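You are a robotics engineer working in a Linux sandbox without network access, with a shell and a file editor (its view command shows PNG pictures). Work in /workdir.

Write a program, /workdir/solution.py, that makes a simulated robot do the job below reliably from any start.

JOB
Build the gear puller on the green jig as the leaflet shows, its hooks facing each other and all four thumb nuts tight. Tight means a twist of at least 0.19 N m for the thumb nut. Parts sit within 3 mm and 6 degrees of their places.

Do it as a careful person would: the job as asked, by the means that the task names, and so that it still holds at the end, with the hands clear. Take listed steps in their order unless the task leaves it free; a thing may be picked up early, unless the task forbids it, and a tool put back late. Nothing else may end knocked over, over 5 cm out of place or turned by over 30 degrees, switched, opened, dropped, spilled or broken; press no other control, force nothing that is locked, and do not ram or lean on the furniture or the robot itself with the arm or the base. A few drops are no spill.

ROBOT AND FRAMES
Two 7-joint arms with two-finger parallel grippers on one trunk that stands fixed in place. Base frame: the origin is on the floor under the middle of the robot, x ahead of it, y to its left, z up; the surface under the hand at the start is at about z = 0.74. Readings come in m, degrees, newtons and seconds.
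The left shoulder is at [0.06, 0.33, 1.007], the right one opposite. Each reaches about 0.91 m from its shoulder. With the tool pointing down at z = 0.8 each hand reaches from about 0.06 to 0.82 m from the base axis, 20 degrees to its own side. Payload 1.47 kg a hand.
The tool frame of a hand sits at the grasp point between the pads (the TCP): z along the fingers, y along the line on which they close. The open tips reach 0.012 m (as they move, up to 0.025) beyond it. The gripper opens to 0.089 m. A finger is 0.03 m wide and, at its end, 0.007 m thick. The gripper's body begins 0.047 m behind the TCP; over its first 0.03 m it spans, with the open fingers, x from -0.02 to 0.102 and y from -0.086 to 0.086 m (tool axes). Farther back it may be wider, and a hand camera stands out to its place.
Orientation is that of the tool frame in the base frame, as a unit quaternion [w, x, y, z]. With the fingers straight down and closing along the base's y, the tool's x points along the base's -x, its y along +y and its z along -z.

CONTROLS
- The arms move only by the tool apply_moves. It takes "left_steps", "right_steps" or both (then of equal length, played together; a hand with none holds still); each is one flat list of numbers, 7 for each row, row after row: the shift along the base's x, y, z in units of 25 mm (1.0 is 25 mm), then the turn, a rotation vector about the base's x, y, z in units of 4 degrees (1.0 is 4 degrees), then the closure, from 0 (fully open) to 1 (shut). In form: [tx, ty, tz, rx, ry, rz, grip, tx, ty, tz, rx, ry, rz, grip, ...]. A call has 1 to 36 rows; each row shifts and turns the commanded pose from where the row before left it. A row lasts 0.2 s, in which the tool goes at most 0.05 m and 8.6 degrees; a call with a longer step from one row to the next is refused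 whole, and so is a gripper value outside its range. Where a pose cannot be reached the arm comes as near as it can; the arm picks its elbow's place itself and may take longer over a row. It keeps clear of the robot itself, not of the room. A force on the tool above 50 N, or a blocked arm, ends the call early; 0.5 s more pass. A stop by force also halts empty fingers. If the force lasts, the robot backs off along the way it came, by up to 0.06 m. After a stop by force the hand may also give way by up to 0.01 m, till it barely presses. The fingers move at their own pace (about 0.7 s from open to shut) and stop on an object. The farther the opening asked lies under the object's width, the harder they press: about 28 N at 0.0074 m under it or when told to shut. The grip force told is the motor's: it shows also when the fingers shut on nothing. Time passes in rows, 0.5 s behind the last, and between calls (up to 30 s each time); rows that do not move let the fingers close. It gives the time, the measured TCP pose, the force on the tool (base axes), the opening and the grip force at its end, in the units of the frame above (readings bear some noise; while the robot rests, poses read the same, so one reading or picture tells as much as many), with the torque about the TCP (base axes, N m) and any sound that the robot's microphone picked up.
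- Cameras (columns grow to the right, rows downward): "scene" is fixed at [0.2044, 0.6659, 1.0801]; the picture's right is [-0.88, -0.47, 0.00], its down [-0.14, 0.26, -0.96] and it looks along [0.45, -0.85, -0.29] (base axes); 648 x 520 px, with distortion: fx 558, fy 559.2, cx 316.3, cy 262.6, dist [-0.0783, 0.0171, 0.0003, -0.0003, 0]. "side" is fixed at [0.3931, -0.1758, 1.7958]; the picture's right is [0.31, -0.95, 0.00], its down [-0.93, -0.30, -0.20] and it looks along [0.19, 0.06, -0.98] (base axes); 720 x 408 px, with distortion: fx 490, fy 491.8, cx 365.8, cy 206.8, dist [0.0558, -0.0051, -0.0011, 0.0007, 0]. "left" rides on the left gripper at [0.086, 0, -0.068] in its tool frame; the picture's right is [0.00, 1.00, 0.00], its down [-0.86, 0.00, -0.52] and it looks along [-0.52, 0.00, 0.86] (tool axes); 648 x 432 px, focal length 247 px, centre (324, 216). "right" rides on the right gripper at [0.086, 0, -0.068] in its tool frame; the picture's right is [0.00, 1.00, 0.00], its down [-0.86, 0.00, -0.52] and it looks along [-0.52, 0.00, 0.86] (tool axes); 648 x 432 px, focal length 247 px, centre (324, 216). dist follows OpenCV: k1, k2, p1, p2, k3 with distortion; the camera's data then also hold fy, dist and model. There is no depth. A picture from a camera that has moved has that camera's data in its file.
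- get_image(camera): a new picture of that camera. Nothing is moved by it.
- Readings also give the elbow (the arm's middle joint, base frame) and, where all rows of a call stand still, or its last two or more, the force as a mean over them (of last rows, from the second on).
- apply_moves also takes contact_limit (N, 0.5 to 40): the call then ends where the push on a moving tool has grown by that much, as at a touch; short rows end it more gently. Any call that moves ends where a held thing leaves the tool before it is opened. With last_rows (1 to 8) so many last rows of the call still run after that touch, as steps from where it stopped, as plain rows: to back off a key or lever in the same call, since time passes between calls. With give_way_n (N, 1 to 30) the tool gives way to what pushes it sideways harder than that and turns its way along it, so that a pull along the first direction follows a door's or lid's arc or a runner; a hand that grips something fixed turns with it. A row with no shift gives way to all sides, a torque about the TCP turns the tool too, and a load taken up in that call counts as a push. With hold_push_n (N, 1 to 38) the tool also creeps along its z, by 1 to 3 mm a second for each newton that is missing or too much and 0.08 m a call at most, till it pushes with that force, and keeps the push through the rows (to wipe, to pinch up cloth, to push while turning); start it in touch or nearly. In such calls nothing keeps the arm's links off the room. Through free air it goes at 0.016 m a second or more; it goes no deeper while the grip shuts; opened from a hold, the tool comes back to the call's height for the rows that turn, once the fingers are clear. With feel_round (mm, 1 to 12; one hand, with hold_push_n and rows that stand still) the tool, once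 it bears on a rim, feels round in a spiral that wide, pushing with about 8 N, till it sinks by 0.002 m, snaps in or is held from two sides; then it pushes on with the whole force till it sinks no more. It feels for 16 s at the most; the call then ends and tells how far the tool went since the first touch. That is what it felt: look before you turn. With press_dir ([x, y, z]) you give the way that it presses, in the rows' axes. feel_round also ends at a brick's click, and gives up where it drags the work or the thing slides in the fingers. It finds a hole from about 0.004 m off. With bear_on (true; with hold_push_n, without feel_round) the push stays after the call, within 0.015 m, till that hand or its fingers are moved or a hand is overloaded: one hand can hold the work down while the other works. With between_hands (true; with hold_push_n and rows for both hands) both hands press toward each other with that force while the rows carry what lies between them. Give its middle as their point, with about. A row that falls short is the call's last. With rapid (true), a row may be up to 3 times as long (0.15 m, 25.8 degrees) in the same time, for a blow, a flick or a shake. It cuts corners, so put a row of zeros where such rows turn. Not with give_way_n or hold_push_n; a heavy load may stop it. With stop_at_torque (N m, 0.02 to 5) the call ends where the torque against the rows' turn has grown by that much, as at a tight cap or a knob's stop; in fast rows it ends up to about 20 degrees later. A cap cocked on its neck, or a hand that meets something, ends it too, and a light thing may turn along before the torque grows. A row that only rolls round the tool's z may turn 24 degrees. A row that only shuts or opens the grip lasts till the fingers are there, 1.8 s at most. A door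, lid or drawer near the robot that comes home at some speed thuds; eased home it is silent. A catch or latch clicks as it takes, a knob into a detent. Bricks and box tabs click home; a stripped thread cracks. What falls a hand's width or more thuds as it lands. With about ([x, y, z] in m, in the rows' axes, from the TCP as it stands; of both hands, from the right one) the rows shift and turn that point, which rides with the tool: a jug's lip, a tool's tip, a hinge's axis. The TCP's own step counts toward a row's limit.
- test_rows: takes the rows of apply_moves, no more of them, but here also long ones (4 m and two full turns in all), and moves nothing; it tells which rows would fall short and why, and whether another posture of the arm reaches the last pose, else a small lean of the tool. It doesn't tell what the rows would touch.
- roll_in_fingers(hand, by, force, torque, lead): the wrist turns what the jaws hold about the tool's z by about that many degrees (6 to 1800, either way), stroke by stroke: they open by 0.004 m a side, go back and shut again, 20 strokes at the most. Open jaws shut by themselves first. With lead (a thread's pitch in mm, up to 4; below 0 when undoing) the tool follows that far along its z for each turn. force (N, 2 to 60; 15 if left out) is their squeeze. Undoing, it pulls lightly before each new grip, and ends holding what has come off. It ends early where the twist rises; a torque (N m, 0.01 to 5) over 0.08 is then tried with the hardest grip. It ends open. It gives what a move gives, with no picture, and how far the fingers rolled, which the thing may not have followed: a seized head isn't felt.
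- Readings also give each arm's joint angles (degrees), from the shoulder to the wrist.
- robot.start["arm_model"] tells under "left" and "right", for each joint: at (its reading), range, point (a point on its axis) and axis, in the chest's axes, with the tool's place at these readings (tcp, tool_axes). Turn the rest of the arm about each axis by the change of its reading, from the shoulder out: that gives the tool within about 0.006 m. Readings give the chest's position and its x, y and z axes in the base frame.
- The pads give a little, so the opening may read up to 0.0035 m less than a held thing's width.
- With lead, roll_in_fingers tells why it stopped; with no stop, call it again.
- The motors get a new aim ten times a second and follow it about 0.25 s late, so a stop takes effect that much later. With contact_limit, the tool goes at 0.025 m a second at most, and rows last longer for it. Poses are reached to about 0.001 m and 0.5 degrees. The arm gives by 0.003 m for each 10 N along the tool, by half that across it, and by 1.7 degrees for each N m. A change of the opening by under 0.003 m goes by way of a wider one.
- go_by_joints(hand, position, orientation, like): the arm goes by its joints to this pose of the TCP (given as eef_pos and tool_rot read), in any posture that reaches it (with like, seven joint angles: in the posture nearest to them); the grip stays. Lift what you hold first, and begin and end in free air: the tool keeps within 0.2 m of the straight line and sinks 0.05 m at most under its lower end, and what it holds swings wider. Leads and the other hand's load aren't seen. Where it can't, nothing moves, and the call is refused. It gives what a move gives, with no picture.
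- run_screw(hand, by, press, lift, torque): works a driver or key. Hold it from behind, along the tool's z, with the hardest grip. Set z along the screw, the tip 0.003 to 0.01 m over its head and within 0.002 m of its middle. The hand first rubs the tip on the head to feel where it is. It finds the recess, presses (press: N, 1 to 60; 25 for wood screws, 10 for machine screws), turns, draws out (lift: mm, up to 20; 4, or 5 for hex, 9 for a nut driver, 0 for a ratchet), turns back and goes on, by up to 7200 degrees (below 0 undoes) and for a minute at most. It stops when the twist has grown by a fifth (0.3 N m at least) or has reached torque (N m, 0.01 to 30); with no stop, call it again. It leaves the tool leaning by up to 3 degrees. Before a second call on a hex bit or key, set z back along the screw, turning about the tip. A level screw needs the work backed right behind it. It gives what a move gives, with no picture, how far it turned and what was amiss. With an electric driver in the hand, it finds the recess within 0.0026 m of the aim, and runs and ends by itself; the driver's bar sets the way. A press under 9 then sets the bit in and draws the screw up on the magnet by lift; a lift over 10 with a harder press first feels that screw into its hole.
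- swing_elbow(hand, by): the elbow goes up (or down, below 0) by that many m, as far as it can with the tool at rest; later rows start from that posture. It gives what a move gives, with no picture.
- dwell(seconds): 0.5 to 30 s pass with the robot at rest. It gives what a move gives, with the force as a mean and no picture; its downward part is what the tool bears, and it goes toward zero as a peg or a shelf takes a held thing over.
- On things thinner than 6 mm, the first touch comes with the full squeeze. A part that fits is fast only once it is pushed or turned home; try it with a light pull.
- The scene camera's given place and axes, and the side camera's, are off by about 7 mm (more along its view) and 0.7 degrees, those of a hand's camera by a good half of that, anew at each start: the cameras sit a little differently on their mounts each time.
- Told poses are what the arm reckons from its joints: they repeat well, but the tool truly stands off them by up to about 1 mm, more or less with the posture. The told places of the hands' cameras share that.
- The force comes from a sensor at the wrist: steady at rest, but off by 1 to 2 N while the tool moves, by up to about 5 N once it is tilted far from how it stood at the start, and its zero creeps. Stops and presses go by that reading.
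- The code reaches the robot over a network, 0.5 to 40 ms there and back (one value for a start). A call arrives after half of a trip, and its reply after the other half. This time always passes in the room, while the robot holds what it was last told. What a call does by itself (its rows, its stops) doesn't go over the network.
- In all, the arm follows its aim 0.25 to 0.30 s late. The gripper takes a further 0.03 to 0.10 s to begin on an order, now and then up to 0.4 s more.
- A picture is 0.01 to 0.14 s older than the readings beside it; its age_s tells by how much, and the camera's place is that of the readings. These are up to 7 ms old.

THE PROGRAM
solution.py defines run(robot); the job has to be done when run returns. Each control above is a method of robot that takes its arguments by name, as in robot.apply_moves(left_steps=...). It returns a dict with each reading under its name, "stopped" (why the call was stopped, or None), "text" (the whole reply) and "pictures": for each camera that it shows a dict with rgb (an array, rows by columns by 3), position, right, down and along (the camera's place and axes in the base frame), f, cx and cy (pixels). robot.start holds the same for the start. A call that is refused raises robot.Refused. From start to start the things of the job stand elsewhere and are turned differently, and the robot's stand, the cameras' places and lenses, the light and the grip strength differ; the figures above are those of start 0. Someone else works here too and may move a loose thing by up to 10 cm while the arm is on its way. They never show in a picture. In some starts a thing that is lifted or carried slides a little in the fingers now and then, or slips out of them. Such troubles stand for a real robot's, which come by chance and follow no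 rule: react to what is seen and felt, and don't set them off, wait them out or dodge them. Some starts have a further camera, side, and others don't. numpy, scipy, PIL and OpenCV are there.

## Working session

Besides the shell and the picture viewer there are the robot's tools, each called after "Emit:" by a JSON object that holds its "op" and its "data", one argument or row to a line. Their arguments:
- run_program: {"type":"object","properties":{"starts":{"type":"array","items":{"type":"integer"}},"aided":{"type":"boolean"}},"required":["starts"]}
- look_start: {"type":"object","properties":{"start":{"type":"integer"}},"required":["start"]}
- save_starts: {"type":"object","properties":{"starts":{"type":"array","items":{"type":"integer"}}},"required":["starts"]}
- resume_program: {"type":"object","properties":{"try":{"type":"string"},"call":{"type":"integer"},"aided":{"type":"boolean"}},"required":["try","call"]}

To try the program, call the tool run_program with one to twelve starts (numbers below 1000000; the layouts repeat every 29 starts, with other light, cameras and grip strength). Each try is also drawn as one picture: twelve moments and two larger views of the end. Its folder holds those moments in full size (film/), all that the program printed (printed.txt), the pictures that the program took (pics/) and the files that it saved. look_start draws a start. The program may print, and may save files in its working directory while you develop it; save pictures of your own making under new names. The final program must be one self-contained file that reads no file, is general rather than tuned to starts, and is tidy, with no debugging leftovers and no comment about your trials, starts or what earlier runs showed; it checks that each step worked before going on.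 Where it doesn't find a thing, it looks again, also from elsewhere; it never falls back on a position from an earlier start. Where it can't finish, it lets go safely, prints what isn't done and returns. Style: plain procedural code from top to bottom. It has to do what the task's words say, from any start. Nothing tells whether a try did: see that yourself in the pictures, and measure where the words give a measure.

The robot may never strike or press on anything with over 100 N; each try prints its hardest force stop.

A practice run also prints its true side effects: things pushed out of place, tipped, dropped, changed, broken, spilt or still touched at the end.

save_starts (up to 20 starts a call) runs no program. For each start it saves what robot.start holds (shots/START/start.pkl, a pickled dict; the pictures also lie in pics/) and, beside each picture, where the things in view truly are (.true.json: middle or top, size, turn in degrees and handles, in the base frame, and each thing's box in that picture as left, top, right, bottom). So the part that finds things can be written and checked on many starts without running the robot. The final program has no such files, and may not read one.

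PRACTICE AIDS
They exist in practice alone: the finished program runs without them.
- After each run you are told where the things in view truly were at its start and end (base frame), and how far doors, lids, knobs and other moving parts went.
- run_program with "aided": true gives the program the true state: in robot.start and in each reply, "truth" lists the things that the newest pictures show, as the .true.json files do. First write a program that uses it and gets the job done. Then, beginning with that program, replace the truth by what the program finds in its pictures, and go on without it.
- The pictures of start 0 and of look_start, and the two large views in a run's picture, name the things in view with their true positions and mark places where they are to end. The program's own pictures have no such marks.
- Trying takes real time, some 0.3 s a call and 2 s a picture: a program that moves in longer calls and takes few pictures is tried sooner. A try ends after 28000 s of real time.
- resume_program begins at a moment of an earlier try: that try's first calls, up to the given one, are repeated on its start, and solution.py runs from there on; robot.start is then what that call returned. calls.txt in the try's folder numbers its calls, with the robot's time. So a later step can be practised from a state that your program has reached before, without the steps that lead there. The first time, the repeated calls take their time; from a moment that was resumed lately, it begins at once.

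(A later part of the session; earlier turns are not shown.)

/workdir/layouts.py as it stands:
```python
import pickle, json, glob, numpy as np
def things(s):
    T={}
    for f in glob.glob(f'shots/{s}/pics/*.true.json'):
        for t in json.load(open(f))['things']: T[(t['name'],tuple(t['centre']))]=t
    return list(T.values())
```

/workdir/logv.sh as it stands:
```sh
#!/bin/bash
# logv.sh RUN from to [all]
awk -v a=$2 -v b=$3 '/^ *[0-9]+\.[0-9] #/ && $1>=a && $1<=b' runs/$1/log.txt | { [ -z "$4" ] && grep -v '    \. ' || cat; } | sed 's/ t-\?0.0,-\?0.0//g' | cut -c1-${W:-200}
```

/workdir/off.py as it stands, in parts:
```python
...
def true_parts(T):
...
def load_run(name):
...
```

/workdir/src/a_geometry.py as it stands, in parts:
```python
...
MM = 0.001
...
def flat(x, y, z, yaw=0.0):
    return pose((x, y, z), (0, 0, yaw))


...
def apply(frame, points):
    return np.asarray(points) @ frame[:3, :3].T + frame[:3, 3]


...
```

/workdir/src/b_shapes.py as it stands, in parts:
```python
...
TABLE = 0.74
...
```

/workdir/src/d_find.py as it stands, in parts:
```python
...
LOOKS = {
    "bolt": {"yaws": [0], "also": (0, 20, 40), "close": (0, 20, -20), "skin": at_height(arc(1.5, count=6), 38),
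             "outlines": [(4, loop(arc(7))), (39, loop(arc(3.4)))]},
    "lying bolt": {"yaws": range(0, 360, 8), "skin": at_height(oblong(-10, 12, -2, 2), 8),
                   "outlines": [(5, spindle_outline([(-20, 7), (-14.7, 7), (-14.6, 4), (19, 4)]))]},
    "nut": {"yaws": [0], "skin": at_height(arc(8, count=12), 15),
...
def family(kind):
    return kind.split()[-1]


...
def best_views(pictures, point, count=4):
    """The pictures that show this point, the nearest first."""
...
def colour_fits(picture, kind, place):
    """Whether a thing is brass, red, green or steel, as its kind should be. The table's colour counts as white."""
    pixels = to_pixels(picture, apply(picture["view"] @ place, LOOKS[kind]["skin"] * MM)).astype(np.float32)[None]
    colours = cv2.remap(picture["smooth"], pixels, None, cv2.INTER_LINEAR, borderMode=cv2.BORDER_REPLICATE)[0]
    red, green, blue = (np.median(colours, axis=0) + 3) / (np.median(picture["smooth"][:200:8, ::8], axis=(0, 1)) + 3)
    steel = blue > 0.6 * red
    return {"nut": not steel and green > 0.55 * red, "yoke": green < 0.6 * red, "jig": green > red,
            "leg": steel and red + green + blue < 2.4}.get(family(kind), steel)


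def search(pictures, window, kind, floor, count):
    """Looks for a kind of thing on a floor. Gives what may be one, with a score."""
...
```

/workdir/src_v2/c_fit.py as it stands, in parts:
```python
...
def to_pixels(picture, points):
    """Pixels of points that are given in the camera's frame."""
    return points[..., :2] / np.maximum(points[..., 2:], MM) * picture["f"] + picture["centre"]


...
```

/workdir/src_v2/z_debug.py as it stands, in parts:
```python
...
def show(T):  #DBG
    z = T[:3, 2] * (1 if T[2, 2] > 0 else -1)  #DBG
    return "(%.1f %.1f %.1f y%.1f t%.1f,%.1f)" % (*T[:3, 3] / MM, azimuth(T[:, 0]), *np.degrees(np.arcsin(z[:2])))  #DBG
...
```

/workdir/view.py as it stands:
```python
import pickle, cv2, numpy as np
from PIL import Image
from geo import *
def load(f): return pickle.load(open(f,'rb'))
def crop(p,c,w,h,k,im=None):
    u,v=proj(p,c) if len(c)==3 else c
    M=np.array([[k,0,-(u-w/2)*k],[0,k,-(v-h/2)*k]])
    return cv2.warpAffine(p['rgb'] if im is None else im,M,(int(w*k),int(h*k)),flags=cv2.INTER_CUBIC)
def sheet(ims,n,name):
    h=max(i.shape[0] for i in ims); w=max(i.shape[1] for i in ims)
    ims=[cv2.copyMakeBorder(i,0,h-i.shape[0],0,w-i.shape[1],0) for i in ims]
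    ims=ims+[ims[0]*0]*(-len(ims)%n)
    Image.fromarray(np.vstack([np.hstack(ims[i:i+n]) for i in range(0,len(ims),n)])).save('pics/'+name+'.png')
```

```bash
cd /workdir && cat exp_turn.py; cat look.py | head -60; cat off.py; W=170 ./logv.sh 012_start22 242 256 all
```

```text
def tr(job, fam):
    T = job["truth"] or []
    log(job, "TRUE", [(t["centre"], t["yaw"], t["tilt"]) for t in T if t["name"].endswith(fam)])
def refind(job, part):
    log(job, "REFIND", part["kind"], show(part["pose"]))
    forget(job, part); look_for(job, part["kind"], middle_of(part)[:2]); tr(job, family(part["kind"]))
    return job["loose"][-1]
def change(job, part, wanted, seat, n=2):
    for _ in range(n):
        if part["kind"] == wanted: return part
        plan = plan_fetch(job, [part], wanted, seat)
        if plan["cost"] == np.inf: log(job, "NOPLAN"); return part
        hold = pick(job, plan)
        if not hold:
            if not any(p is part for p in job["loose"]): part = job["loose"][-1]
            continue
        if plan["direct"]:
            if wanted == "lying nut":
                hold["held"] = hold["held"] @ flat(0, 0, 0, plan["grasp"]["side"]) @ inverse(LIES["lying nut"]); hold["part"]["kind"] = wanted
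            elif wanted == "upturned nut":
                keep = TAKING_OVER["nut"]; TAKING_OVER["nut"] = grasps_at("move", (0, 0), LENGTHWISE, 17.2, (0, 12, 15), (11.8,), [0])
                hand_over(job, hold, hold["held"] @ flat(0, 0, 0, plan["grasp"]["side"]) @ inverse(LIES[wanted]), wanted); TAKING_OVER["nut"] = keep
            else:
                turn_over(job, hold, wanted, plan["grasp"])
        if not put_down(job, hold, part["kind"] if family(wanted) == "leg" else "nut", seat): log(job, "LOST"); release(job, hold["hand"]); job["loose"].append(part)
        part = refind(job, job["loose"][-1])
    return part
def run(robot):
    job = {"robot": robot, "reading": robot.start, "grip": dict.fromkeys(HANDS, 0.0), "mount": dict.fromkeys(HANDS, MOUNT),
           "leaflet": flat(2, 0, TABLE), "fixtures": [], "seated": [], "loose": [], "mistakes": []}
    job["aim"] = {hand: tool_of(job, hand) for hand in HANDS}
    take_stock(job); steps = leaflet_steps(); J = job["jig"]["pose"]
    near = lambda k: min((p for p in job["loose"] if p["kind"] == k), key=lambda p: p["pose"][0, 3])
    part = near("nut"); seat = J @ steps[-1][1]; keep = GRASPS["nut"]
    GRASPS["nut"] = keep + grasps_at("turn", (0, 0), ALL_ROUND, 23.5, (0, 4.5, 14.5), (6.5,), [0])
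    log(job, "WANT upturned"); part = change(job, part, "upturned nut", seat)
    log(job, "WANT nut"); part = change(job, part, "nut", seat)
    GRASPS["nut"] = keep + grasps_at("turn", (0, 0), ALL_ROUND, 23.5, (0, 4.5, 14.5), (1,), [58], [-5])
    log(job, "WANT lying"); part = change(job, part, "lying nut", seat, 1)
    log(job, "WANT nut"); part = change(job, part, "nut", seat)
    for hand in HANDS: release(job, hand); park(job, hand)
# look.py RUN ids... : tiles with logged overlays ; rN = raw crop; fN = full picture
exec(open('off.py').read())
get,views=load_run(sys.argv[1]); ims=[]; size=320
for a in sys.argv[2:]:
    if a[0]=='f': ims.append(cv2.putText((255*(get(int(a[1:]))['rgb']/255.)**.75).astype(np.uint8),a,(2,14),0,.5,(255,0,0),1)); continue
    if a[0]=='r': ims.append(tile(get(int(a[1:])),[],a,size,170)); continue
    lo,hi=(list(map(int,a.split('-')))*2)[:2] if '-' not in a else map(int,a.split('-'))
    for i,line,items in views:
        if lo<=i<=hi: ims.append(tile(get(i),items,' '.join(line.split()[1:5])[:30],size))
sheet(ims,min(len(ims),6 if ims[0].shape[1]<400 else 3),'m')
import glob, pickle, time, json, sys
for f in sorted(glob.glob('/workdir/src/*.py')): exec(compile(open(f).read(),f,'exec'))
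from view import load, sheet
from layouts import things
np.set_printoptions(precision=2,suppress=True,linewidth=170)
def oldpic(f):
    p=load(f); eef=np.eye(4); eef[:3,:3]=p['R']; eef[:3,3]=p['tcp']
    return dict(rgb=p['rgb'],smooth=cv2.GaussianBlur(p['rgb'].astype(np.float32),(0,0),0.6),f=247.1,centre=np.array([p['cx'],p['cy']])-.5,tool=eef,opening=p['opening'],truth=p['truth'],hand=p['hand'])
def oldsurvey(s):
    out=[]
    for h in ('left','right'):
        P=[oldpic('runs/005_start%d/sv_%s%d.pkl'%(s,h,i)) for i in range(6)]
        m,f=camera_mount(P)
        for p in P: set_mount(p,m)
        out+=P
    return out
def overlay(pic,items,c=None,w=648,h=432,k=2,g=.7):
    "items: (shape, frame in camera, blockers)"
    u,v=(324,216) if c is None else c
    M=np.array([[k,0,-(u-w/2)*k],[0,k,-(v-h/2)*k]])
    im=cv2.warpAffine((255*(pic['rgb']/255.)**g).astype(np.uint8),M,(int(w*k),int(h*k)),flags=cv2.INTER_CUBIC)
    for shape,frame,bl in items:
        sh=visible_edges(pic,shape,frame,bl)
        for q in to_pixels(pic,apply(frame,shape['points'][sh]))*k+M[:,2]:
            cv2.circle(im,(int(q[0]*16),int(q[1]*16)),14,(255,0,255),-1,cv2.LINE_AA,4)
    return im
NAMES={'puller bolt':'bolt','thumb nut':'nut','link strap':'strap','red puller yoke':'yoke'}
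def true_parts(T):
    out=[]
    for t in T:
        k=NAMES.get(t['name']); x,y,_=t['centre']; z=t['foot_top_z'][0]
        if t['name']=='puller leg':
            hook=1 if t['tilt']<90 else -1
            out.append(('right leg' if hook>0 else 'left leg',flat(x,y,z,t['yaw']+90*hook)@flat(.0437,-.005*hook,0)))
        elif k: out.append((k,flat(x,y,z,t['yaw']+(90 if k=='yoke' else 0))))
    return out
def load_run(name):
    "pictures (list) and views (list of (index, line, items))"
    d='runs/'+name+'/'; files=[f for f in sorted(glob.glob(d+'pics/*.png'),key=lambda f:int(f.split('/')[-1].split('_')[0])) if not f.split('/')[-1].startswith('000')]
    metas,views=[],[]
    with open(d+'meta.pkl','rb') as f:
        while True:
            try: r=pickle.load(f)
            except EOFError: break
            if r[0]=='picture': metas.append(r)
            else: views.append((r[1],r[2],r[3] if isinstance(r[3],list) else [r[3]]))
    last={m[2]:m[3]['mount'] for m in metas}
    def get(i):
        _,_,hand,p,truth=metas[i]; p=dict(p); rgb=cv2.imread(files[i])[...,::-1].copy()
        p.update(rgb=rgb,smooth=cv2.GaussianBlur(rgb.astype(np.float32),(0,0),.6),truth=truth,hand=hand)
        set_mount(p,last[hand] if p['mount'] is MOUNT or np.allclose(p['mount'],MOUNT) else p['mount']); return p
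    get.count=len(metas)
    for h in last:
        if np.allclose(last[h],MOUNT): last[h]=camera_mount([get(i) for i in range(min(12,len(metas))) if metas[i][2]==h])[0]
    return get,views
def tile(p,items,text,size=300,span=None,g=.7):
    fr=[(SHAPES[k],p['view']@T,[p['fingers']]) for k,T in items]
    if fr:
        c=np.vstack([to_pixels(p,apply(f,s['corners'])) for s,f,_ in fr]).clip((0,0),(648,432)); w=span or max(70,(c.max(0)-c.min(0)).max()*1.25); c=(c.max(0)+c.min(0))/2
    else: c=np.array([324,240]); w=span or 260
    im=overlay(p,fr,c,w,w,size/w,g); im=cv2.resize(im,(size,size))
    cv2.putText(im,text,(2,14),0,.5,(0,0,0),3); cv2.putText(im,text,(2,14),0,.5,(255,255,0),1); return im
 242.7 #28    . r rows 4  (435.5 -64.0 811.3 y30.0 t0.1,0.0) F [-0.20 -0.20 -0.50] M [0.02 -0.02 0.01] op 35.5 0.1   
 242.7 #28    . miss r [0.32 0.78 -0.70] [-0.03 0.11 0.02] spare 262
 242.7 #28 REFIND nut (435.2 -64.8 740.0 y-150.0)
 242.7 #28 LOOK NEAR nut [0.44 -0.06]
 244.9 #28    . r rows 8  (354.1 -64.5 889.5 y-0.2 t-14.6,0.1) F [-0.10 0.00 -0.50] M [0.00 -0.04 0.00] op 88.3 0   
 244.9 #28    . miss r [0.49 0.28 -0.50] [-0.08 0.00 -0.24] spare 351
 246.4 #28    . r joints (353.5 -65.3 890.0 y-0.0 t-14.5,-0.1) F [0.00 -0.10 -0.40] M [0.01 -0.03 0.01] op 88.3 0   
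 247.3 #28    . r rows 2  (353.7 -64.7 882.7 y-0.0 t-14.6,-0.1) F [-0.10 -0.10 -0.40] M [0.00 -0.04 0.00] op 88.3 0   
 247.3 #28    . miss r [0.09 0.08 -0.16] [0.11 0.00 0.01] spare 354
 248.9 #29    . r rows 5  (421.2 -3.8 889.8 y0.1 t-27.9,0.2) F [-0.10 0.20 -0.70] M [-0.02 -0.09 -0.01] op 88.3 0.1   
 248.9 #29    . miss r [0.39 0.98 -0.20] [-0.22 0.09 -0.06] spare 305
 250.5 #29    . r joints (421.3 -4.9 889.3 y-0.1 t-27.9,0.1) F [-0.10 0.10 -0.80] M [-0.01 -0.09 0.00] op 88.3 0.1   
 251.5 #29    . r rows 2  (420.5 -4.6 869.3 y-0.1 t-28.0,0.3) F [0.00 -0.30 -0.90] M [0.04 -0.09 0.02] op 88.3 0   
 251.5 #29    . miss r [-0.31 0.18 -0.54] [-0.19 -0.02 -0.17] spare 309
 253.1 #30    . r rows 5  (420.8 -124.7 889.8 y-0.1 t-28.1,-0.3) F [0.00 -0.10 -0.80] M [0.02 -0.06 0.00] op 88.3 0.1   
 253.1 #30    . miss r [-0.01 0.08 -0.20] [0.33 -0.13 0.08] spare 390
 254.0 #30    . r rows 2  (420.8 -124.6 869.1 y-0.0 t-28.0,-0.0) F [-0.40 0.00 -0.60] M [0.01 -0.10 0.00] op 88.3 0   
 254.0 #30    . miss r [-0.01 0.18 -0.74] [0.00 -0.02 0.00] spare 394
 254.0 #31 LOOK ALL OVER nut
```

```bash
cd /workdir && python3 look.py 012_start22 r13 r14 r15 r29 r30 r31
```

```text
(no output)
```

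View /workdir/pics/m.png

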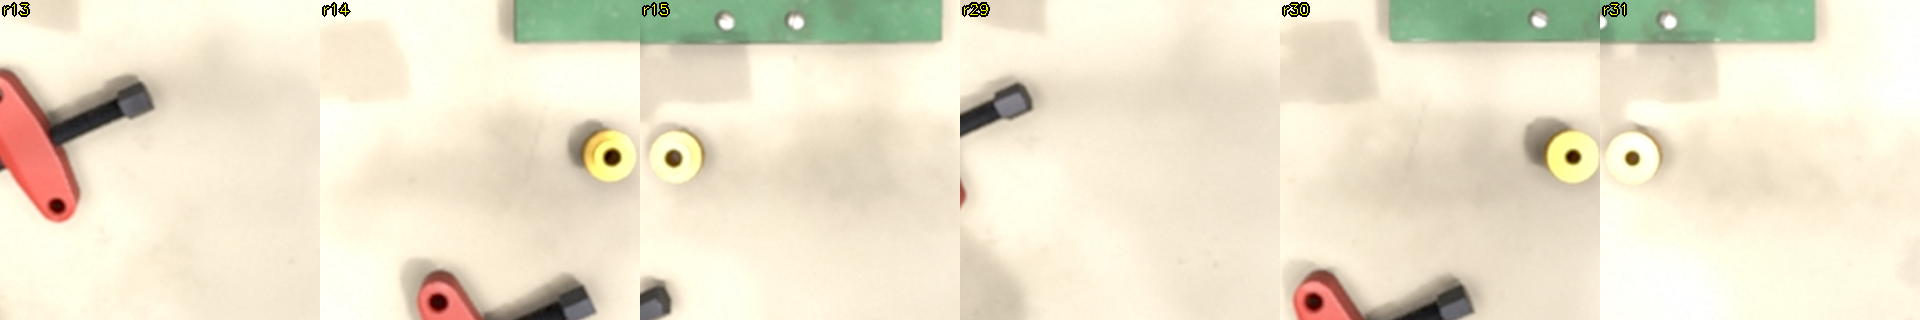

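```bash
cd /workdir && cat > /tmp/t.py <<'E'
exec(open('off.py').read())
get,views=load_run('012_start22')
for ids,c in (((13,14,15),(0.4357,-0.025)),((29,30,31),(0.4356,-0.0647))):
    P=[get(i) for i in ids]
    win=(c[0]-.17,c[0]+.17,c[1]-.17,c[1]+.17)
    for k in ('nut','upturned nut','lying nut'):
        print(k,[(round(t['score'],2),show(t['pose'])) for t in search(P,win,k,TABLE,14) if t['score']>.35])
E
python3 /tmp/t.py
```

```text
nut [(np.float64(0.73), '(545.2 115.2 740.0 y-0.3 t0.0,0.0)')]
upturned nut [(np.float64(0.5), '(545.7 115.9 740.0 y0.0 t0.0,0.0)')]
lying nut []
nut []
upturned nut []
lying nut []
```

```bash
cd /workdir && cat > /tmp/t.py <<'E'
exec(open('off.py').read())
def col(picture,kind,place):
    pixels = to_pixels(picture, apply(picture["view"] @ place, LOOKS[kind]["skin"] * MM)).astype(np.float32)[None]
    colours = cv2.remap(picture["smooth"], pixels, None, cv2.INTER_LINEAR, borderMode=cv2.BORDER_REPLICATE)[0]
    return np.median(colours,axis=0),np.median(picture["smooth"][:200:8, ::8], axis=(0, 1)), (np.median(colours, axis=0) + 3) / (np.median(picture["smooth"][:200:8, ::8], axis=(0, 1)) + 3)
get,views=load_run('012_start22')
for ids,c in (((13,14,15),(0.4357,-0.025)),((29,30,31),(0.4356,-0.0647))):
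    for i in ids: print(i,*col(get(i),'nut',flat(*c,TABLE)))
# stats over all surveys
import os
for r in sorted(os.listdir('runs')):
    if not r.startswith(('009','010')): continue
    get,views=load_run(r); P=[get(i) for i in range(12)]
    T={}
    for p in P:
        for k,f in true_parts(p['truth'] or []): T[(k,round(f[0,3],2),round(f[1,3],2))]=f
    out={}
    for (k,_,_),f in T.items():
        V=best_views(P,f[:3,3]+[0,0,.01])
        c=np.array([col(v,k,f)[2] for v in V])
        if len(c): out.setdefault(family(k),[]).append(c[:,2]/c[:,0])
    print(r,'nut',[(np.round(x.min(),2).item(),np.round(x.max(),2).item()) for x in out['nut']],'steel min',{k:np.round(min(x.max() for x in v),2).item() for k,v in out.items() if k not in('nut','yoke')})
E
python3 /tmp/t.py
```

```text
13 [254.64 254.67 174.99] [254.2  250.39 216.8 ] [1.   1.02 0.81]
14 [253.9  253.56 123.41] [240.17 218.92 179.86] [1.06 1.16 0.69]
15 [254.41 254.29 192.83] [248.8  233.78 201.06] [1.02 1.09 0.96]
29 [254.82 254.67 173.88] [253.9  241.29 208.11] [1.   1.05 0.84]
30 [254.59 254.59 139.36] [223.71 204.44 174.33] [1.14 1.24 0.8 ]
31 [254.91 254.9  229.32] [253.81 252.31 219.01] [1.   1.01 1.05]
009_start0 nut [(0.3199999928474426, 0.36000001430511475), (0.33000001311302185, 0.41999998688697815), (0.3100000023841858, 0.3400000035762787), (0.3199999928474426, 0.47999998927116394)] steel min {'bolt': 1.1699999570846558, 'strap': 1.2000000476837158, 'leg': 1.2899999618530273}
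009_start1 nut [(0.2800000011920929, 0.5400000214576721), (0.27000001072883606, 0.6399999856948853), (0.2800000011920929, 0.5), (0.27000001072883606, 0.3400000035762787)] steel min {'bolt': 1.0399999618530273, 'strap': 1.149999976158142, 'leg': 1.2899999618530273}
009_start12 nut [(0.27000001072883606, 0.5600000023841858), (0.30000001192092896, 0.3799999952316284), (0.30000001192092896, 0.5099999904632568), (0.27000001072883606, 0.28999999165534973)] steel min {'bolt': 1.1799999475479126, 'strap': 1.1699999570846558, 'leg': 1.2699999809265137}
009_start2 nut [(0.2800000011920929, 0.6899999976158142), (0.25, 0.6800000071525574), (0.2800000011920929, 0.3100000023841858), (0.30000001192092896, 0.550000011920929)] steel min {'bolt': 1.1299999952316284, 'strap': 1.2000000476837158, 'leg': 1.3300000429153442}
009_start25 nut [(0.27000001072883606, 0.3199999928474426), (0.2800000011920929, 0.8399999737739563), (0.30000001192092896, 0.7300000190734863), (0.30000001192092896, 0.5299999713897705)] steel min {'bolt': 1.159999966621399, 'strap': 1.190000057220459, 'leg': 1.3799999952316284}
009_start8 nut [(0.27000001072883606, 0.8500000238418579), (0.3100000023841858, 0.9800000190734863), (0.33000001311302185, 0.3799999952316284), (0.30000001192092896, 0.6499999761581421)] steel min {'bolt': 1.159999966621399, 'strap': 1.1699999570846558, 'leg': 1.350000023841858}
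010_start0 nut [(0.3199999928474426, 0.3499999940395355), (0.33000001311302185, 0.41999998688697815), (0.30000001192092896, 0.3400000035762787), (0.3199999928474426, 0.47999998927116394)] steel min {'bolt': 1.1699999570846558, 'strap': 1.2000000476837158, 'leg': 1.2899999618530273}
010_start1 nut [(0.28999999165534973, 0.5400000214576721), (0.27000001072883606, 0.6299999952316284), (0.2800000011920929, 0.5), (0.27000001072883606, 0.3400000035762787)] steel min {'bolt': 1.0700000524520874, 'strap': 1.159999966621399, 'leg': 1.2899999618530273}
010_start15 nut [(0.28999999165534973, 0.5899999737739563), (0.2800000011920929, 0.3700000047683716), (0.2800000011920929, 0.41999998688697815), (0.3199999928474426, 0.6399999856948853)] steel min {'bolt': 1.1699999570846558, 'strap': 1.1299999952316284, 'leg': 1.309999942779541}
010_start18 nut [(0.33000001311302185, 0.5699999928474426), (0.33000001311302185, 0.7400000095367432), (0.30000001192092896, 0.33000001311302185), (0.3100000023841858, 0.3700000047683716)] steel min {'bolt': 1.090000033378601, 'strap': 1.1799999475479126, 'leg': 1.350000023841858}
010_start19 nut [(0.2800000011920929, 0.33000001311302185), (0.30000001192092896, 0.5199999809265137), (0.33000001311302185, 0.3499999940395355), (0.3100000023841858, 0.7799999713897705)] steel min {'bolt': 1.1299999952316284, 'strap': 1.190000057220459, 'leg': 1.3300000429153442}
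010_start2 nut [(0.27000001072883606, 0.699999988079071), (0.2800000011920929, 0.6700000166893005), (0.2800000011920929, 0.3100000023841858), (0.28999999165534973, 0.5299999713897705)] steel min {'bolt': 1.1299999952316284, 'strap': 1.2100000381469727, 'leg': 1.309999942779541}
010_start21 nut [(0.27000001072883606, 0.4699999988079071), (0.28999999165534973, 0.5), (0.33000001311302185, 0.44999998807907104), (0.2800000011920929, 0.38999998569488525)] steel min {'bolt': 1.1200000047683716, 'strap': 1.1399999856948853, 'leg': 1.3200000524520874}
010_start23 nut [(0.27000001072883606, 0.4399999976158142), (0.25999999046325684, 0.3499999940395355), (0.30000001192092896, 1.0), (0.2800000011920929, 0.7200000286102295)] steel min {'bolt': 1.1100000143051147, 'strap': 1.2400000095367432, 'leg': 1.3200000524520874}
010_start25 nut [(0.2800000011920929, 0.3199999928474426), (0.2800000011920929, 0.8500000238418579), (0.30000001192092896, 0.7400000095367432), (0.30000001192092896, 0.5400000214576721)] steel min {'bolt': 1.159999966621399, 'strap': 1.2000000476837158, 'leg': 1.3799999952316284}
010_start28 nut [(0.3400000035762787, 0.5299999713897705), (0.36000001430511475, 0.699999988079071), (0.30000001192092896, 0.3400000035762787), (0.3400000035762787, 0.9300000071525574)] steel min {'bolt': 1.1100000143051147, 'strap': 1.190000057220459, 'leg': 1.340000033378601}
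010_start6 nut [(0.2800000011920929, 0.3400000035762787), (0.30000001192092896, 0.46000000834465027), (0.30000001192092896, 0.3100000023841858), (0.28999999165534973, 0.3400000035762787)] steel min {'bolt': 1.2000000476837158, 'strap': 1.1699999570846558, 'leg': 1.2999999523162842}
010_start8 nut [(0.27000001072883606, 0.8299999833106995), (0.3100000023841858, 0.9800000190734863), (0.33000001311302185, 0.3700000047683716), (0.30000001192092896, 0.6499999761581421)] steel min {'bolt': 1.159999966621399, 'strap': 1.1699999570846558, 'leg': 1.350000023841858}
```

```bash
cd /workdir && sed -i 's/steel = blue > 0.6 \* red/steel = blue > 0.85 * red/' src/d_find.py && cat exp_nut.py; ls runs; grep -l roll_in runs/*/calls.txt; for r in 010_start18 010_start1 010_start0; do echo $r; W=150 ./logv.sh $r 0 9999 | grep -E "tighten" | head -24; done
```

```text
def run(robot):
    job = {"robot": robot, "reading": robot.start, "grip": dict.fromkeys(HANDS, 0.0), "mount": dict.fromkeys(HANDS, MOUNT)}
    hand = "left"
    def go(turn, dz, grip, lead_rows=0, per=24, **opt):
        n = max(1, int(np.ceil(abs(turn) / per)))
        job["grip"][hand] = grip
        rows = still(lead_rows) + [(np.array([0, 0, dz / n]), np.array([0, 0, turn / n]))] * n
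        return send(job, hand, rows, **opt)
    def truth(T=None):
        T = T or job["reading"].get("truth") or []
        log(job, "   truth", [(t["name"][-4:], t["yaw"], t["centre"][2]) for t in T if abs(t["centre"][0] - .64) < .005 and abs(t["centre"][1] - .017) < .005])
    closed, opened = 1 - 0.0195 / WIDE_OPEN, 1 - 0.030 / WIDE_OPEN
    go(0, 0, opened)
    go(168, 0, opened)
    for k in range(10):
        go(0, 0, closed)
        stopped = go(-336, -0.0011, closed, stop_at_torque=0.08)
        truth()
        if stopped:
            break
        go(0, 0, opened)
        go(336, 0, opened)
    take_picture(job, hand)
    truth(job["truth"])
    for limit in (0.12, 0.18, 0.22, 0.25, 0.28, 0.31, 0.35, 0.45):
        go(0, 0, opened)
        go(20, 0, opened)
        go(0, 0, 1.0)
        log(job, "LIMIT", limit)
        go(-60, 0, 1.0, per=3, stop_at_torque=limit)
        log(job, job["reading"]["stopped"])
        truth()
        take_picture(job, hand)
        truth(job["truth"])
    go(0, 0, opened)
    for per in (8, 24):
        go(120, 0, opened)
        go(0, 0, 1.0)
        go(-120, 0, 1.0, per=per, stop_at_torque=0.45)
        go(0, 0, opened)
        take_picture(job, hand)
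        truth(job["truth"])
    job["reading"] = robot.roll_in_fingers(hand=hand, by=90, torque=0.6, force=60)
    log_reply(job, hand, "roll")
    take_picture(job, hand)
    truth(job["truth"])
    go(0, 0.04, opened)
    take_picture(job, hand)
003_start0
004_start0
005_start0
005_start1
005_start13
005_start14
005_start16
005_start25
005_start3
005_start9
006_start1
006_start12
006_start22
007_start12
008_start12
009_start0
009_start1
009_start12
009_start2
009_start25
009_start8
010_start0
010_start1
010_start15
010_start18
010_start19
010_start2
010_start21
010_start23
010_start25
010_start28
010_start6
010_start8
011_start20
011_start22
012_start22
runs/006_start12/calls.txt
runs/008_start12/calls.txt
010_start18
 576.7 #73 tighten 0.21 0 False [('bolt', -100.0, 0.767), (' nut', 163.0, 0.784)]
 585.2 #73 tighten 0.3 0.01 False [('bolt', -100.0, 0.767), (' nut', 161.0, 0.784)]
 592.9 #73 tighten 0.3 0.01 False [('bolt', -101.0, 0.767), (' nut', 160.0, 0.784)]
 601.1 #73 tighten 0.21 -0.01 False [('bolt', -101.0, 0.767), (' nut', 159.0, 0.784)]
 609.4 #73 tighten 0.3 0.04 False [('bolt', -101.0, 0.767), (' nut', 158.0, 0.784)]
 618.6 #73 tighten 0.21 0.04 False [('bolt', -101.0, 0.767), (' nut', 157.0, 0.784)]
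 708.1 #77 tighten 0.21 0.03 False [('bolt', 80.0, 0.767), (' nut', 174.0, 0.784)]
 716.2 #77 tighten 0.3 0.02 False [('bolt', 80.0, 0.767), (' nut', 173.0, 0.784)]
 725.3 #77 tighten 0.3 0.03 False [('bolt', 80.0, 0.767), (' nut', 171.0, 0.784)]
 734.4 #77 tighten 0.21 0.02 False [('bolt', 79.0, 0.767), (' nut', 170.0, 0.784)]
 742.6 #77 tighten 0.3 0.01 False [('bolt', 79.0, 0.767), (' nut', 169.0, 0.784)]
 752.7 #77 tighten 0.21 0.06 False [('bolt', 79.0, 0.767), (' nut', 168.0, 0.784)]
 841.4 #81 tighten 0.21 0 False [('bolt', 141.0, 0.767), (' nut', -133.0, 0.784)]
 849.5 #81 tighten 0.3 0.03 False [('bolt', 140.0, 0.767), (' nut', -137.0, 0.784)]
 857.2 #81 tighten 0.3 0.03 False [('bolt', 140.0, 0.767), (' nut', -138.0, 0.784)]
 866.1 #81 tighten 0.21 0.02 False [('bolt', 140.0, 0.767), (' nut', -139.0, 0.784)]
 874.2 #81 tighten 0.3 0.02 False [('bolt', 140.0, 0.767), (' nut', -139.0, 0.784)]
 883.5 #81 tighten 0.21 0.02 False [('bolt', 139.0, 0.767), (' nut', -140.0, 0.784)]
 994.8 #88 tighten 0.21 0.03 False [('bolt', -39.0, 0.767), (' nut', 155.0, 0.784)]
1002.9 #88 tighten 0.3 0.04 False [('bolt', -39.0, 0.767), (' nut', 152.0, 0.784)]
1011.0 #88 tighten 0.3 0.03 False [('bolt', -40.0, 0.767), (' nut', 151.0, 0.784)]
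1019.9 #88 tighten 0.21 0.03 False [('bolt', -40.0, 0.767), (' nut', 149.0, 0.784)]
1027.6 #88 tighten 0.3 0.03 False [('bolt', -40.0, 0.767), (' nut', 149.0, 0.784)]
1036.1 #88 tighten 0.21 0.03 False [('bolt', -40.0, 0.767), (' nut', 148.0, 0.784)]
010_start1
 536.2 #66 tighten 0.21 0.02 False [('bolt', -40.0, 0.767), (' nut', -86.0, 0.784)]
 544.1 #66 tighten 0.3 0.05 False [('bolt', -40.0, 0.767), (' nut', -88.0, 0.784)]
 553.5 #66 tighten 0.3 0.04 False [('bolt', -41.0, 0.767), (' nut', -89.0, 0.784)]
 559.4 #66 tighten 0.21 0.04 True [('bolt', -41.0, 0.767), (' nut', -90.0, 0.784)]
 653.2 #70 tighten 0.21 0.01 False [('bolt', -100.0, 0.767), (' nut', 93.0, 0.784)]
 661.1 #70 tighten 0.3 0.02 False [('bolt', -100.0, 0.767), (' nut', 92.0, 0.784)]
 669.5 #70 tighten 0.3 0.03 False [('bolt', -100.0, 0.767), (' nut', 91.0, 0.784)]
 674.6 #70 tighten 0.21 0.05 True [('bolt', -100.0, 0.767), (' nut', 90.0, 0.784)]
 768.1 #74 tighten 0.21 -0.01 False [('bolt', 140.0, 0.767), (' nut', 27.0, 0.784)]
 776.4 #74 tighten 0.3 0.04 False [('bolt', 140.0, 0.767), (' nut', 26.0, 0.784)]
 784.9 #74 tighten 0.3 0.02 False [('bolt', 140.0, 0.767), (' nut', 25.0, 0.784)]
 793.9 #74 tighten 0.21 0.02 False [('bolt', 139.0, 0.767), (' nut', 24.0, 0.784)]
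 802.6 #74 tighten 0.3 0.02 False [('bolt', 139.0, 0.767), (' nut', 23.0, 0.784)]
 812.5 #74 tighten 0.21 0.03 False [('bolt', 139.0, 0.767), (' nut', 22.0, 0.784)]
 932.9 #81 tighten 0.21 0 False [('bolt', 141.0, 0.767), (' nut', 1.0, 0.784)]
 941.2 #81 tighten 0.3 0.02 False [('bolt', 140.0, 0.767), (' nut', 0.0, 0.784)]
 949.2 #81 tighten 0.3 0.04 False [('bolt', 140.0, 0.767), (' nut', -1.0, 0.784)]
 958.5 #81 tighten 0.21 -0.02 False [('bolt', 140.0, 0.767), (' nut', -2.0, 0.784)]
 967.0 #81 tighten 0.3 0.03 False [('bolt', 140.0, 0.767), (' nut', -3.0, 0.784)]
 975.4 #81 tighten 0.21 0.02 False [('bolt', 139.0, 0.767), (' nut', -4.0, 0.784)]
010_start0
 526.6 #70 tighten 0.21 0 True [('bolt', 80.0, 0.767), (' nut', 55.0, 0.784)]
 536.0 #70 tighten 0.3 0.02 False [('bolt', 80.0, 0.767), (' nut', 50.0, 0.784)]
 545.0 #70 tighten 0.3 0.02 False [('bolt', 79.0, 0.767), (' nut', 49.0, 0.784)]
 630.6 #74 tighten 0.21 0 True [('bolt', 21.0, 0.767), (' nut', -163.0, 0.784)]
 638.3 #74 tighten 0.3 -0.02 False [('bolt', 20.0, 0.767), (' nut', -165.0, 0.784)]
 647.0 #74 tighten 0.3 0.04 False [('bolt', 20.0, 0.767), (' nut', -166.0, 0.784)]
 735.2 #78 tighten 0.21 0 True [('bolt', 141.0, 0.767), (' nut', -101.0, 0.784)]
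 744.6 #78 tighten 0.3 0.02 False [('bolt', 140.0, 0.767), (' nut', -103.0, 0.784)]
 754.0 #78 tighten 0.3 0.02 False [('bolt', 140.0, 0.767), (' nut', -105.0, 0.784)]
 838.6 #82 tighten 0.21 0.02 True [('bolt', -39.0, 0.767), (' nut', 2.0, 0.784)]
 847.6 #82 tighten 0.3 0 False [('bolt', -40.0, 0.767), (' nut', -2.0, 0.784)]
 856.6 #82 tighten 0.3 0.05 False [('bolt', -40.0, 0.767), (' nut', -3.0, 0.784)]
```

```bash
cd /workdir && tail -12 runs/008_start12/log.txt | cut -c1-420; grep -n roll runs/006_start12/log.txt | cut -c1-600; grep -n roll_in runs/006_start12/calls.txt runs/008_start12/calls.txt | cut -c1-300; ls runs/010_start18; W=170 ./logv.sh 010_start18 560 595 all; grep -n "" runs/010_start18/calls.txt | awk -F'[ :]+' '1' | sed -n '1,5p' | cut -c1-200
```

```text
 557.1 #8    . l rows 1  (640.0 16.5 803.2 y17.5 t-0.2,0.1) F [0.60 0.00 0.00] M [-0.04 -0.02 -0.01] op 23.5 27.8  
 563.4 #8    . l rows 15 {'stop_at_torque': 0.45} (640.4 16.6 802.1 y-102.2 t0.3,0.4) F [0.80 -0.20 -0.10] M [-0.02 -0.07 0.12] op 24.0 27.9  
 565.1 #8    . l rows 1  (640.6 16.5 803.2 y-102.7 t0.3,0.4) F [-0.10 0.10 -0.10] M [-0.01 -0.02 -0.01] op 30.0 0.1  
 565.1 #9    truth [(' nut', -38.0, 0.784)]
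 566.8 #9    . l rows 5  (640.5 16.0 803.4 y17.8 t-0.3,-0.2) F [-0.10 0.40 -0.20] M [-0.04 -0.04 -0.02] op 30.0 0  
 567.7 #9    . l rows 1  (640.5 16.4 803.3 y17.4 t-0.2,-0.1) F [-0.50 0.70 -0.20] M [-0.02 0.00 0.04] op 23.5 27.5  
 570.0 #9    . l rows 5 {'stop_at_torque': 0.45} (640.2 15.9 802.4 y-102.1 t0.0,0.0) F [1.6 0.30 0.10] M [-0.01 -0.05 0.13] op 24.0 27.9  
 571.1 #9    . l rows 1  (640.3 15.8 803.3 y-102.6 t-0.0,-0.0) F [0.00 0.00 -0.20] M [0.00 -0.02 -0.01] op 30.0 0.1  
 571.1 #10    truth [(' nut', -39.0, 0.784)]
 578.4 #10    . l roll (640.4 16.4 803.2 y167.7 t0.3,0.2) F [-0.20 0.10 0.00] M [-0.01 -0.04 -0.01] op 36.7 0  {'fingers rolled': 90.0, 'strokes': 2}
 578.4 #11    truth [(' nut', -40.0, 0.784)]
 579.2 #11    . l rows 1  (640.6 16.3 843.9 y167.6 t0.0,0.3) F [0.00 -0.30 -0.20] M [0.03 -0.03 -0.03] op 29.7 0  
454: 499.2 #86    . l roll (640.7 17.4 810.7 y159.6 t-0.9,-0.2) F [-0.20 0.10 0.00] M [-0.01 -0.04 -0.02] op 35.9 0.1  {'fingers rolled': 1070.0, 'strokes': 7}
476:fingers rolled: 1070.0
479: 567.6 #86    . l roll (640.5 16.5 809.4 y159.4 t-0.4,0.9) F [-0.20 0.20 -0.20] M [-0.03 -0.04 -0.01] op 35.6 0.1  {'fingers rolled': 1080.0, 'strokes': 7}
501:fingers rolled: 1080.0
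504: 591.0 #86    . l roll (641.1 16.0 810.5 y-43.0 t-0.5,0.6) F [0.00 0.10 0.00] M [-0.01 -0.01 -0.02] op 35.9 0.1 the twist at the wrist rose to the torque asked for {'fingers rolled': 75.0, 'strokes': 2}
526:fingers rolled: 75.0
567: 692.0 #97    . r roll (639.8 -47.1 809.6 y-150.2 t-0.9,-0.1) F [-0.70 -0.70 0.60] M [0.11 -0.10 0.03] op 36.7 0  {'fingers rolled': 1080.0, 'strokes': 7}
589:fingers rolled: 1080.0
592: 759.8 #97    . r roll (640.2 -46.4 808.3 y-150.3 t-0.5,0.2) F [-0.70 -0.40 0.60] M [0.06 -0.09 0.02] op 36.7 0.1  {'fingers rolled': 1080.0, 'strokes': 7}
614:fingers rolled: 1080.0
617: 779.9 #97    . r roll (640.3 -46.6 808.5 y-7.8 t-0.8,0.6) F [-0.90 -0.60 0.70] M [0.10 -0.13 0.01] op 36.5 0 the twist at the wrist rose to the torque asked for {'fingers rolled': 21.0, 'strokes': 2}
639:fingers rolled: 21.0
669: 865.7 #104    . r roll (585.6 39.2 811.3 y-141.5 t-5.5,-2.9) F [-0.90 -0.40 0.50] M [0.06 -0.12 0.01] op 35.6 0.1  {'fingers rolled': 1070.0, 'strokes': 7}
691:fingers rolled: 1070.0
694: 933.2 #104    . r roll (589.0 40.7 811.8 y-143.5 t-6.0,-2.8) F [-1.1 -0.40 0.60] M [0.07 -0.13 0.02] op 35.6 0.2  {'fingers rolled': 1080.0, 'strokes': 7}
716:fingers rolled: 1080.0
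719: 982.4 #104    . r roll (582.3 43.4 815.9 y-41.5 t-5.7,-2.7) F [-1.3 -0.40 1.2] M [0.02 -0.13 0.01] op 0.0 23.1 the grip shut on nothing {'fingers rolled': 289.0, 'strokes': 5}
741:fingers rolled: 289.0
774:1015.9 #111    . r roll (590.3 -70.2 810.7 y29.1 t0.5,-0.2) F [-1.0 -0.40 0.50] M [0.06 -0.14 0.02] op 0.0 22.3 the jaws are shut, and hold nothing {'fingers rolled': 0.0, 'strokes': 0}
796:fingers rolled: 0.0
800:1017.9 #111    . r roll (590.3 -70.1 810.7 y29.1 t0.5,-0.2) F [-1.0 -0.50 0.60] M [0.08 -0.14 0.02] op 0.0 22.5 the jaws are shut, and hold nothing {'fingers rolled': 0.0, 'strokes': 0}
822:fingers rolled: 0.0
826:1019.9 #111    . r roll (590.3 -70.1 810.7 y29.1 t0.5,-0.2) F [-0.90 -0.30 0.50] M [0.05 -0.12 0.01] op 0.0 22.4 the jaws are shut, and hold nothing {'fingers rolled': 0.0, 'strokes': 0}
848:fingers rolled: 0.0
runs/006_start12/calls.txt:338:338 499.2 s roll_in_fingers
runs/006_start12/calls.txt:339:339 567.6 s roll_in_fingers
runs/006_start12/calls.txt:340:340 591.0 s roll_in_fingers
runs/006_start12/calls.txt:377:377 692.0 s roll_in_fingers
runs/006_start12/calls.txt:378:378 759.8 s roll_in_fingers
runs/006_start12/calls.txt:379:379 779.9 s roll_in_fingers
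runs/006_start12/calls.txt:404:404 865.7 s roll_in_fingers
runs/006_start12/calls.txt:405:405 933.2 s roll_in_fingers
runs/006_start12/calls.txt:406:406 982.4 s roll_in_fingers
runs/006_start12/calls.txt:434:434 1015.9 s roll_in_fingers
runs/006_start12/calls.txt:435:435 1017.9 s roll_in_fingers
runs/006_start12/calls.txt:436:436 1019.9 s roll_in_fingers
runs/008_start12/calls.txt:418:418 578.4 s roll_in_fingers
calls.txt
film
film.png
log.txt
meta.pkl
pics
printed.txt
solution.py
 560.5 #73    . r rows 14 {'rapid': True, 'stop_at_torque': 0.08} (639.8 -83.2 802.3 y-137.9 t-0.3,0.0) F [0.70 0.40 -0.30] M [-0.04 -0.02 0.00] op 24.0 22.6   HT nut -0.
 560.5 #73 stroke False 0.491 [('bolt', -100.0, 0.767), (' nut', -93.0, 0.784)]
 561.5 #73    . r rows 1  (639.6 -83.2 801.9 y-137.8 t-0.3,0.0) F [0.10 0.40 0.00] M [-0.06 0.00 0.00] op 31.6 0   
 564.8 #73    . r rows 14 {'rapid': True} (639.7 -83.0 801.8 y-179.8 t0.1,0.3) F [0.20 0.30 0.00] M [-0.05 0.00 0.00] op 31.6 0.1   
 565.7 #73    . r rows 1  (639.9 -83.0 801.9 y-179.8 t-0.0,0.3) F [0.30 0.30 0.10] M [-0.04 0.01 0.03] op 24.0 21.6   HT nut -0.1 0.1 17.9 0 87
 567.4 #73    . r rows 14 {'rapid': True, 'stop_at_torque': 0.08} (640.1 -84.3 801.3 y79.4 t0.2,-0.3) F [-0.90 -2.0 0.20] M [-0.09 0.00 -0.02] op 23.6 22.1 stopped in row
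 567.4 #73 stroke True 0.142 [('bolt', -98.0, 0.767), (' nut', 175.0, 0.784)]
 568.3 #73    . r rows 1  (639.7 -82.8 801.4 y79.4 t0.2,-0.3) F [0.30 0.40 -0.10] M [-0.05 0.04 0.00] op 30.4 0   
 569.0 #73    . r rows 1 {'rapid': True} (638.6 -82.3 804.3 y78.4 t-0.1,0.1) F [0.20 0.20 -0.20] M [-0.03 0.02 0.00] op 30.4 0   
 570.0 #73    . r rows 1  (639.8 -83.0 803.8 y78.4 t-0.1,0.2) F [2.7 0.10 -0.20] M [-0.07 0.04 0.00] op 24.0 21.6   HT nut 0.1 0.1 19.8 0 97
 576.7 #73    . r rows 17 {'rapid': False, 'stop_at_torque': 0.21} (640.3 -83.0 803.9 y30.5 t-0.2,-0.1) F [2.8 -1.2 0.00] M [-0.07 -0.04 0.12] op 24.0 21.7   HT nut -0.3 
 576.7 #73 tighten 0.21 0 False [('bolt', -100.0, 0.767), (' nut', 163.0, 0.784)]
 577.6 #73    . r rows 1  (639.4 -82.4 803.9 y30.4 t-0.2,-0.1) F [0.20 0.30 0.00] M [-0.04 0.01 0.00] op 30.8 0   
 578.7 #73    . r rows 3 {'rapid': True} (639.6 -82.7 803.7 y78.6 t-0.2,0.0) F [0.10 0.50 0.00] M [-0.08 0.00 0.00] op 30.8 0.2   
 579.6 #73    . r rows 1  (640.0 -82.4 804.0 y78.4 t-0.3,0.0) F [2.5 0.40 0.00] M [-0.06 0.03 0.01] op 24.0 22   HT nut -0.6 0.0 20.0 0 85
 585.2 #73    . r rows 17 {'rapid': False, 'stop_at_torque': 0.29} (639.9 -83.0 803.9 y30.6 t-0.0,0.1) F [1.7 -2.3 0.10] M [-0.05 0.04 0.13] op 24.0 21.6   HT nut 0.1 0.0
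 585.2 #73 tighten 0.3 0.01 False [('bolt', -100.0, 0.767), (' nut', 161.0, 0.784)]
 586.1 #73    . r rows 1  (639.4 -82.2 804.5 y30.5 t-0.0,0.1) F [0.50 0.40 -0.30] M [-0.07 0.07 0.00] op 30.8 0   
 587.2 #73    . r rows 3 {'rapid': True} (639.0 -81.9 804.0 y78.6) F [0.70 0.40 0.00] M [-0.04 0.07 0.00] op 30.8 0   
 588.1 #73    . r rows 1  (640.1 -82.7 804.0 y78.4 t-0.1,0.1) F [2.7 -0.10 -0.10] M [-0.05 -0.02 0.01] op 23.6 21.2   HT nut -0.3 -0.1 20.0 0 83
 592.9 #73    . r rows 17 {'rapid': False, 'stop_at_torque': 0.29} (639.8 -83.0 804.1 y30.7 t-0.3,0.0) F [1.8 -2.2 0.60] M [-0.09 0.02 0.13] op 24.0 22.1   HT nut 0.1 0.0
 592.9 #73 tighten 0.3 0.01 False [('bolt', -101.0, 0.767), (' nut', 160.0, 0.784)]
 593.8 #73    . r rows 1  (638.7 -82.3 804.2 y30.6 t-0.3,0.1) F [0.10 0.40 -0.20] M [-0.06 0.00 0.00] op 30.8 0   
 594.9 #73    . r rows 3 {'rapid': True} (639.0 -81.9 804.5 y78.8 t-0.2,-0.3) F [0.00 0.70 0.00] M [-0.11 -0.03 0.00] op 30.8 0.1   
1:1 3.5 s go_by_joints
2:2 7.2 s go_by_joints
3:3 9.3 s apply_moves
4:4 10.3 s apply_moves
5:5 10.3 s get_image
```

```bash
cd /workdir && grep -E "LIMIT|truth|stop_at|stopped" runs/008_start12/log.txt | cut -c1-330 | sed 's/ t-\?[0-9.]*,-\?[0-9.]*//' | tail -52; cat runs/010_start18/printed.txt
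```

```text
 466.3 #-1    truth [('bolt', -39.0, 0.767), (' nut', 74.0, 0.788)]
 475.1 #-1    . l rows 14 {'stop_at_torque': 0.08} (639.7 16.2 807.3 y162.3) F [0.60 3.1 1.8] M [0.21 -0.04 0.01] op 24.0 16.4  
 475.1 #-1    truth [('bolt', -39.0, 0.767), (' nut', 98.0, 0.787)]
 484.0 #-1    . l rows 14 {'stop_at_torque': 0.08} (640.2 15.9 806.0 y162.1) F [0.80 3.1 1.9] M [0.10 -0.02 0.01] op 23.5 16  
 484.0 #-1    truth [('bolt', -39.0, 0.767), (' nut', 124.0, 0.785)]
 493.1 #-1    . l rows 14 {'stop_at_torque': 0.08} (639.9 16.0 804.5 y162.3) F [0.30 3.0 2.5] M [0.14 -0.02 0.01] op 24.0 15.7  
 493.1 #-1    truth [('bolt', -39.0, 0.767), (' nut', 149.0, 0.784)]
 500.5 #-1    . l rows 14 {'stop_at_torque': 0.08} (640.2 16.4 803.2 y-22.6) F [0.80 2.8 0.20] M [-0.05 0.00 -0.10] op 23.5 16.1 stopped in row 9 (left hand): the torque grew by the amount asked; the commanded pose is now the measured one {'stopped in row 9 (left hand)': 'the torque grew by the amount asked; the comma
 500.5 #-1    truth [('bolt', -38.0, 0.767), (' nut', -16.0, 0.784)]
 500.5 #0    truth [('bolt', -38.0, 0.767), (' nut', -16.0, 0.784)]
 503.1 #0 LIMIT 0.12
 504.0 #0    . l rows 20 {'stop_at_torque': 0.12} (640.3 16.5 803.3 y-4.5) F [-0.50 0.90 0.30] M [-0.03 -0.04 -0.10] op 24.0 28.4 stopped in row 3 (left hand): the torque grew by the amount asked; the commanded pose is now the measured one {'stopped in row 3 (left hand)': 'the torque grew by the amount asked; the comm
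 504.0 #0 stopped in row 3 (left hand): the torque grew by the amount asked; the commanded pose is now the measured one
 504.0 #0    truth [('bolt', -38.0, 0.767), (' nut', -17.0, 0.784)]
 504.0 #1    truth [(' nut', -17.0, 0.784)]
 506.6 #1 LIMIT 0.18
 507.9 #1    . l rows 20 {'stop_at_torque': 0.18} (640.0 16.4 803.2 y10.0) F [-0.30 0.60 0.00] M [-0.01 -0.03 -0.09] op 24.0 27.6 stopped in row 3 (left hand): the torque grew by the amount asked; the commanded pose is now the measured one {'stopped in row 3 (left hand)': 'the torque grew by the amount asked; the comma
 507.9 #1 stopped in row 3 (left hand): the torque grew by the amount asked; the commanded pose is now the measured one
 507.9 #1    truth [(' nut', -22.0, 0.784)]
 507.9 #2    truth [(' nut', -22.0, 0.784)]
 510.5 #2 LIMIT 0.22
 511.6 #2    . l rows 20 {'stop_at_torque': 0.22} (640.1 16.3 803.4 y25.0) F [-0.50 0.70 0.00] M [-0.06 -0.05 -0.08] op 23.5 28.1 stopped in row 3 (left hand): the torque grew by the amount asked; the commanded pose is now the measured one {'stopped in row 3 (left hand)': 'the torque grew by the amount asked; the comma
 511.6 #2 stopped in row 3 (left hand): the torque grew by the amount asked; the commanded pose is now the measured one
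 511.6 #2    truth [(' nut', -26.0, 0.784)]
 511.6 #3    truth [('bolt', -38.0, 0.767), (' nut', -26.0, 0.784)]
 514.5 #3 LIMIT 0.25
 517.9 #3    . l rows 20 {'stop_at_torque': 0.25} (639.9 16.3 803.6 y20.3) F [-0.30 0.20 -0.20] M [-0.01 -0.06 -0.06] op 24.0 28.2 stopped in row 9 (left hand): the torque grew by the amount asked; the commanded pose is now the measured one {'stopped in row 9 (left hand)': 'the torque grew by the amount asked; the com
 517.9 #3 stopped in row 9 (left hand): the torque grew by the amount asked; the commanded pose is now the measured one
 517.9 #3    truth [('bolt', -39.0, 0.767), (' nut', -29.0, 0.784)]
 517.9 #4    truth [(' nut', -29.0, 0.784)]
 520.5 #4 LIMIT 0.28
 524.3 #4    . l rows 20 {'stop_at_torque': 0.28} (639.8 16.5 803.5 y17.2) F [-0.20 0.50 0.00] M [-0.03 -0.02 -0.06] op 24.0 28 stopped in row 9 (left hand): the torque grew by the amount asked; the commanded pose is now the measured one {'stopped in row 9 (left hand)': 'the torque grew by the amount asked; the command
 524.3 #4 stopped in row 9 (left hand): the torque grew by the amount asked; the commanded pose is now the measured one
 524.3 #4    truth [(' nut', -31.0, 0.784)]
 524.3 #5    truth [('bolt', -40.0, 0.767), (' nut', -31.0, 0.784)]
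 527.1 #5 LIMIT 0.31
 534.0 #5    . l rows 20 {'stop_at_torque': 0.31} (640.8 16.7 803.6 y-22.0) F [0.90 -0.10 0.00] M [-0.05 -0.02 0.14] op 24.0 28.1  
 534.0 #5    truth [('bolt', -40.0, 0.767), (' nut', -33.0, 0.784)]
 534.0 #6    truth [(' nut', -33.0, 0.784)]
 537.2 #6 LIMIT 0.35
 545.3 #6    . l rows 20 {'stop_at_torque': 0.35} (640.4 16.8 803.6 y-62.3) F [-0.20 0.30 -0.10] M [-0.05 -0.03 0.17] op 24.0 27.9  
 545.3 #6    truth [(' nut', -35.0, 0.784)]
 545.3 #7    truth [(' nut', -36.0, 0.784)]
 547.9 #7 LIMIT 0.45
 553.6 #7    . l rows 20 {'stop_at_torque': 0.45} (640.3 16.4 803.5 y-102.0) F [0.60 -0.40 -0.20] M [0.01 -0.01 0.19] op 24.0 28.2  
 553.6 #7    truth [(' nut', -37.0, 0.784)]
 553.6 #8    truth [(' nut', -37.0, 0.784)]
 563.4 #8    . l rows 15 {'stop_at_torque': 0.45} (640.4 16.6 802.1 y-102.2) F [0.80 -0.20 -0.10] M [-0.02 -0.07 0.12] op 24.0 27.9  
 565.1 #9    truth [(' nut', -38.0, 0.784)]
 570.0 #9    . l rows 5 {'stop_at_torque': 0.45} (640.2 15.9 802.4 y-102.1) F [1.6 0.30 0.10] M [-0.01 -0.05 0.13] op 24.0 27.9  
 571.1 #10    truth [(' nut', -39.0, 0.784)]
 578.4 #11    truth [(' nut', -40.0, 0.784)]
Not done: the full twist wasn't felt on 4 of the nuts.
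```

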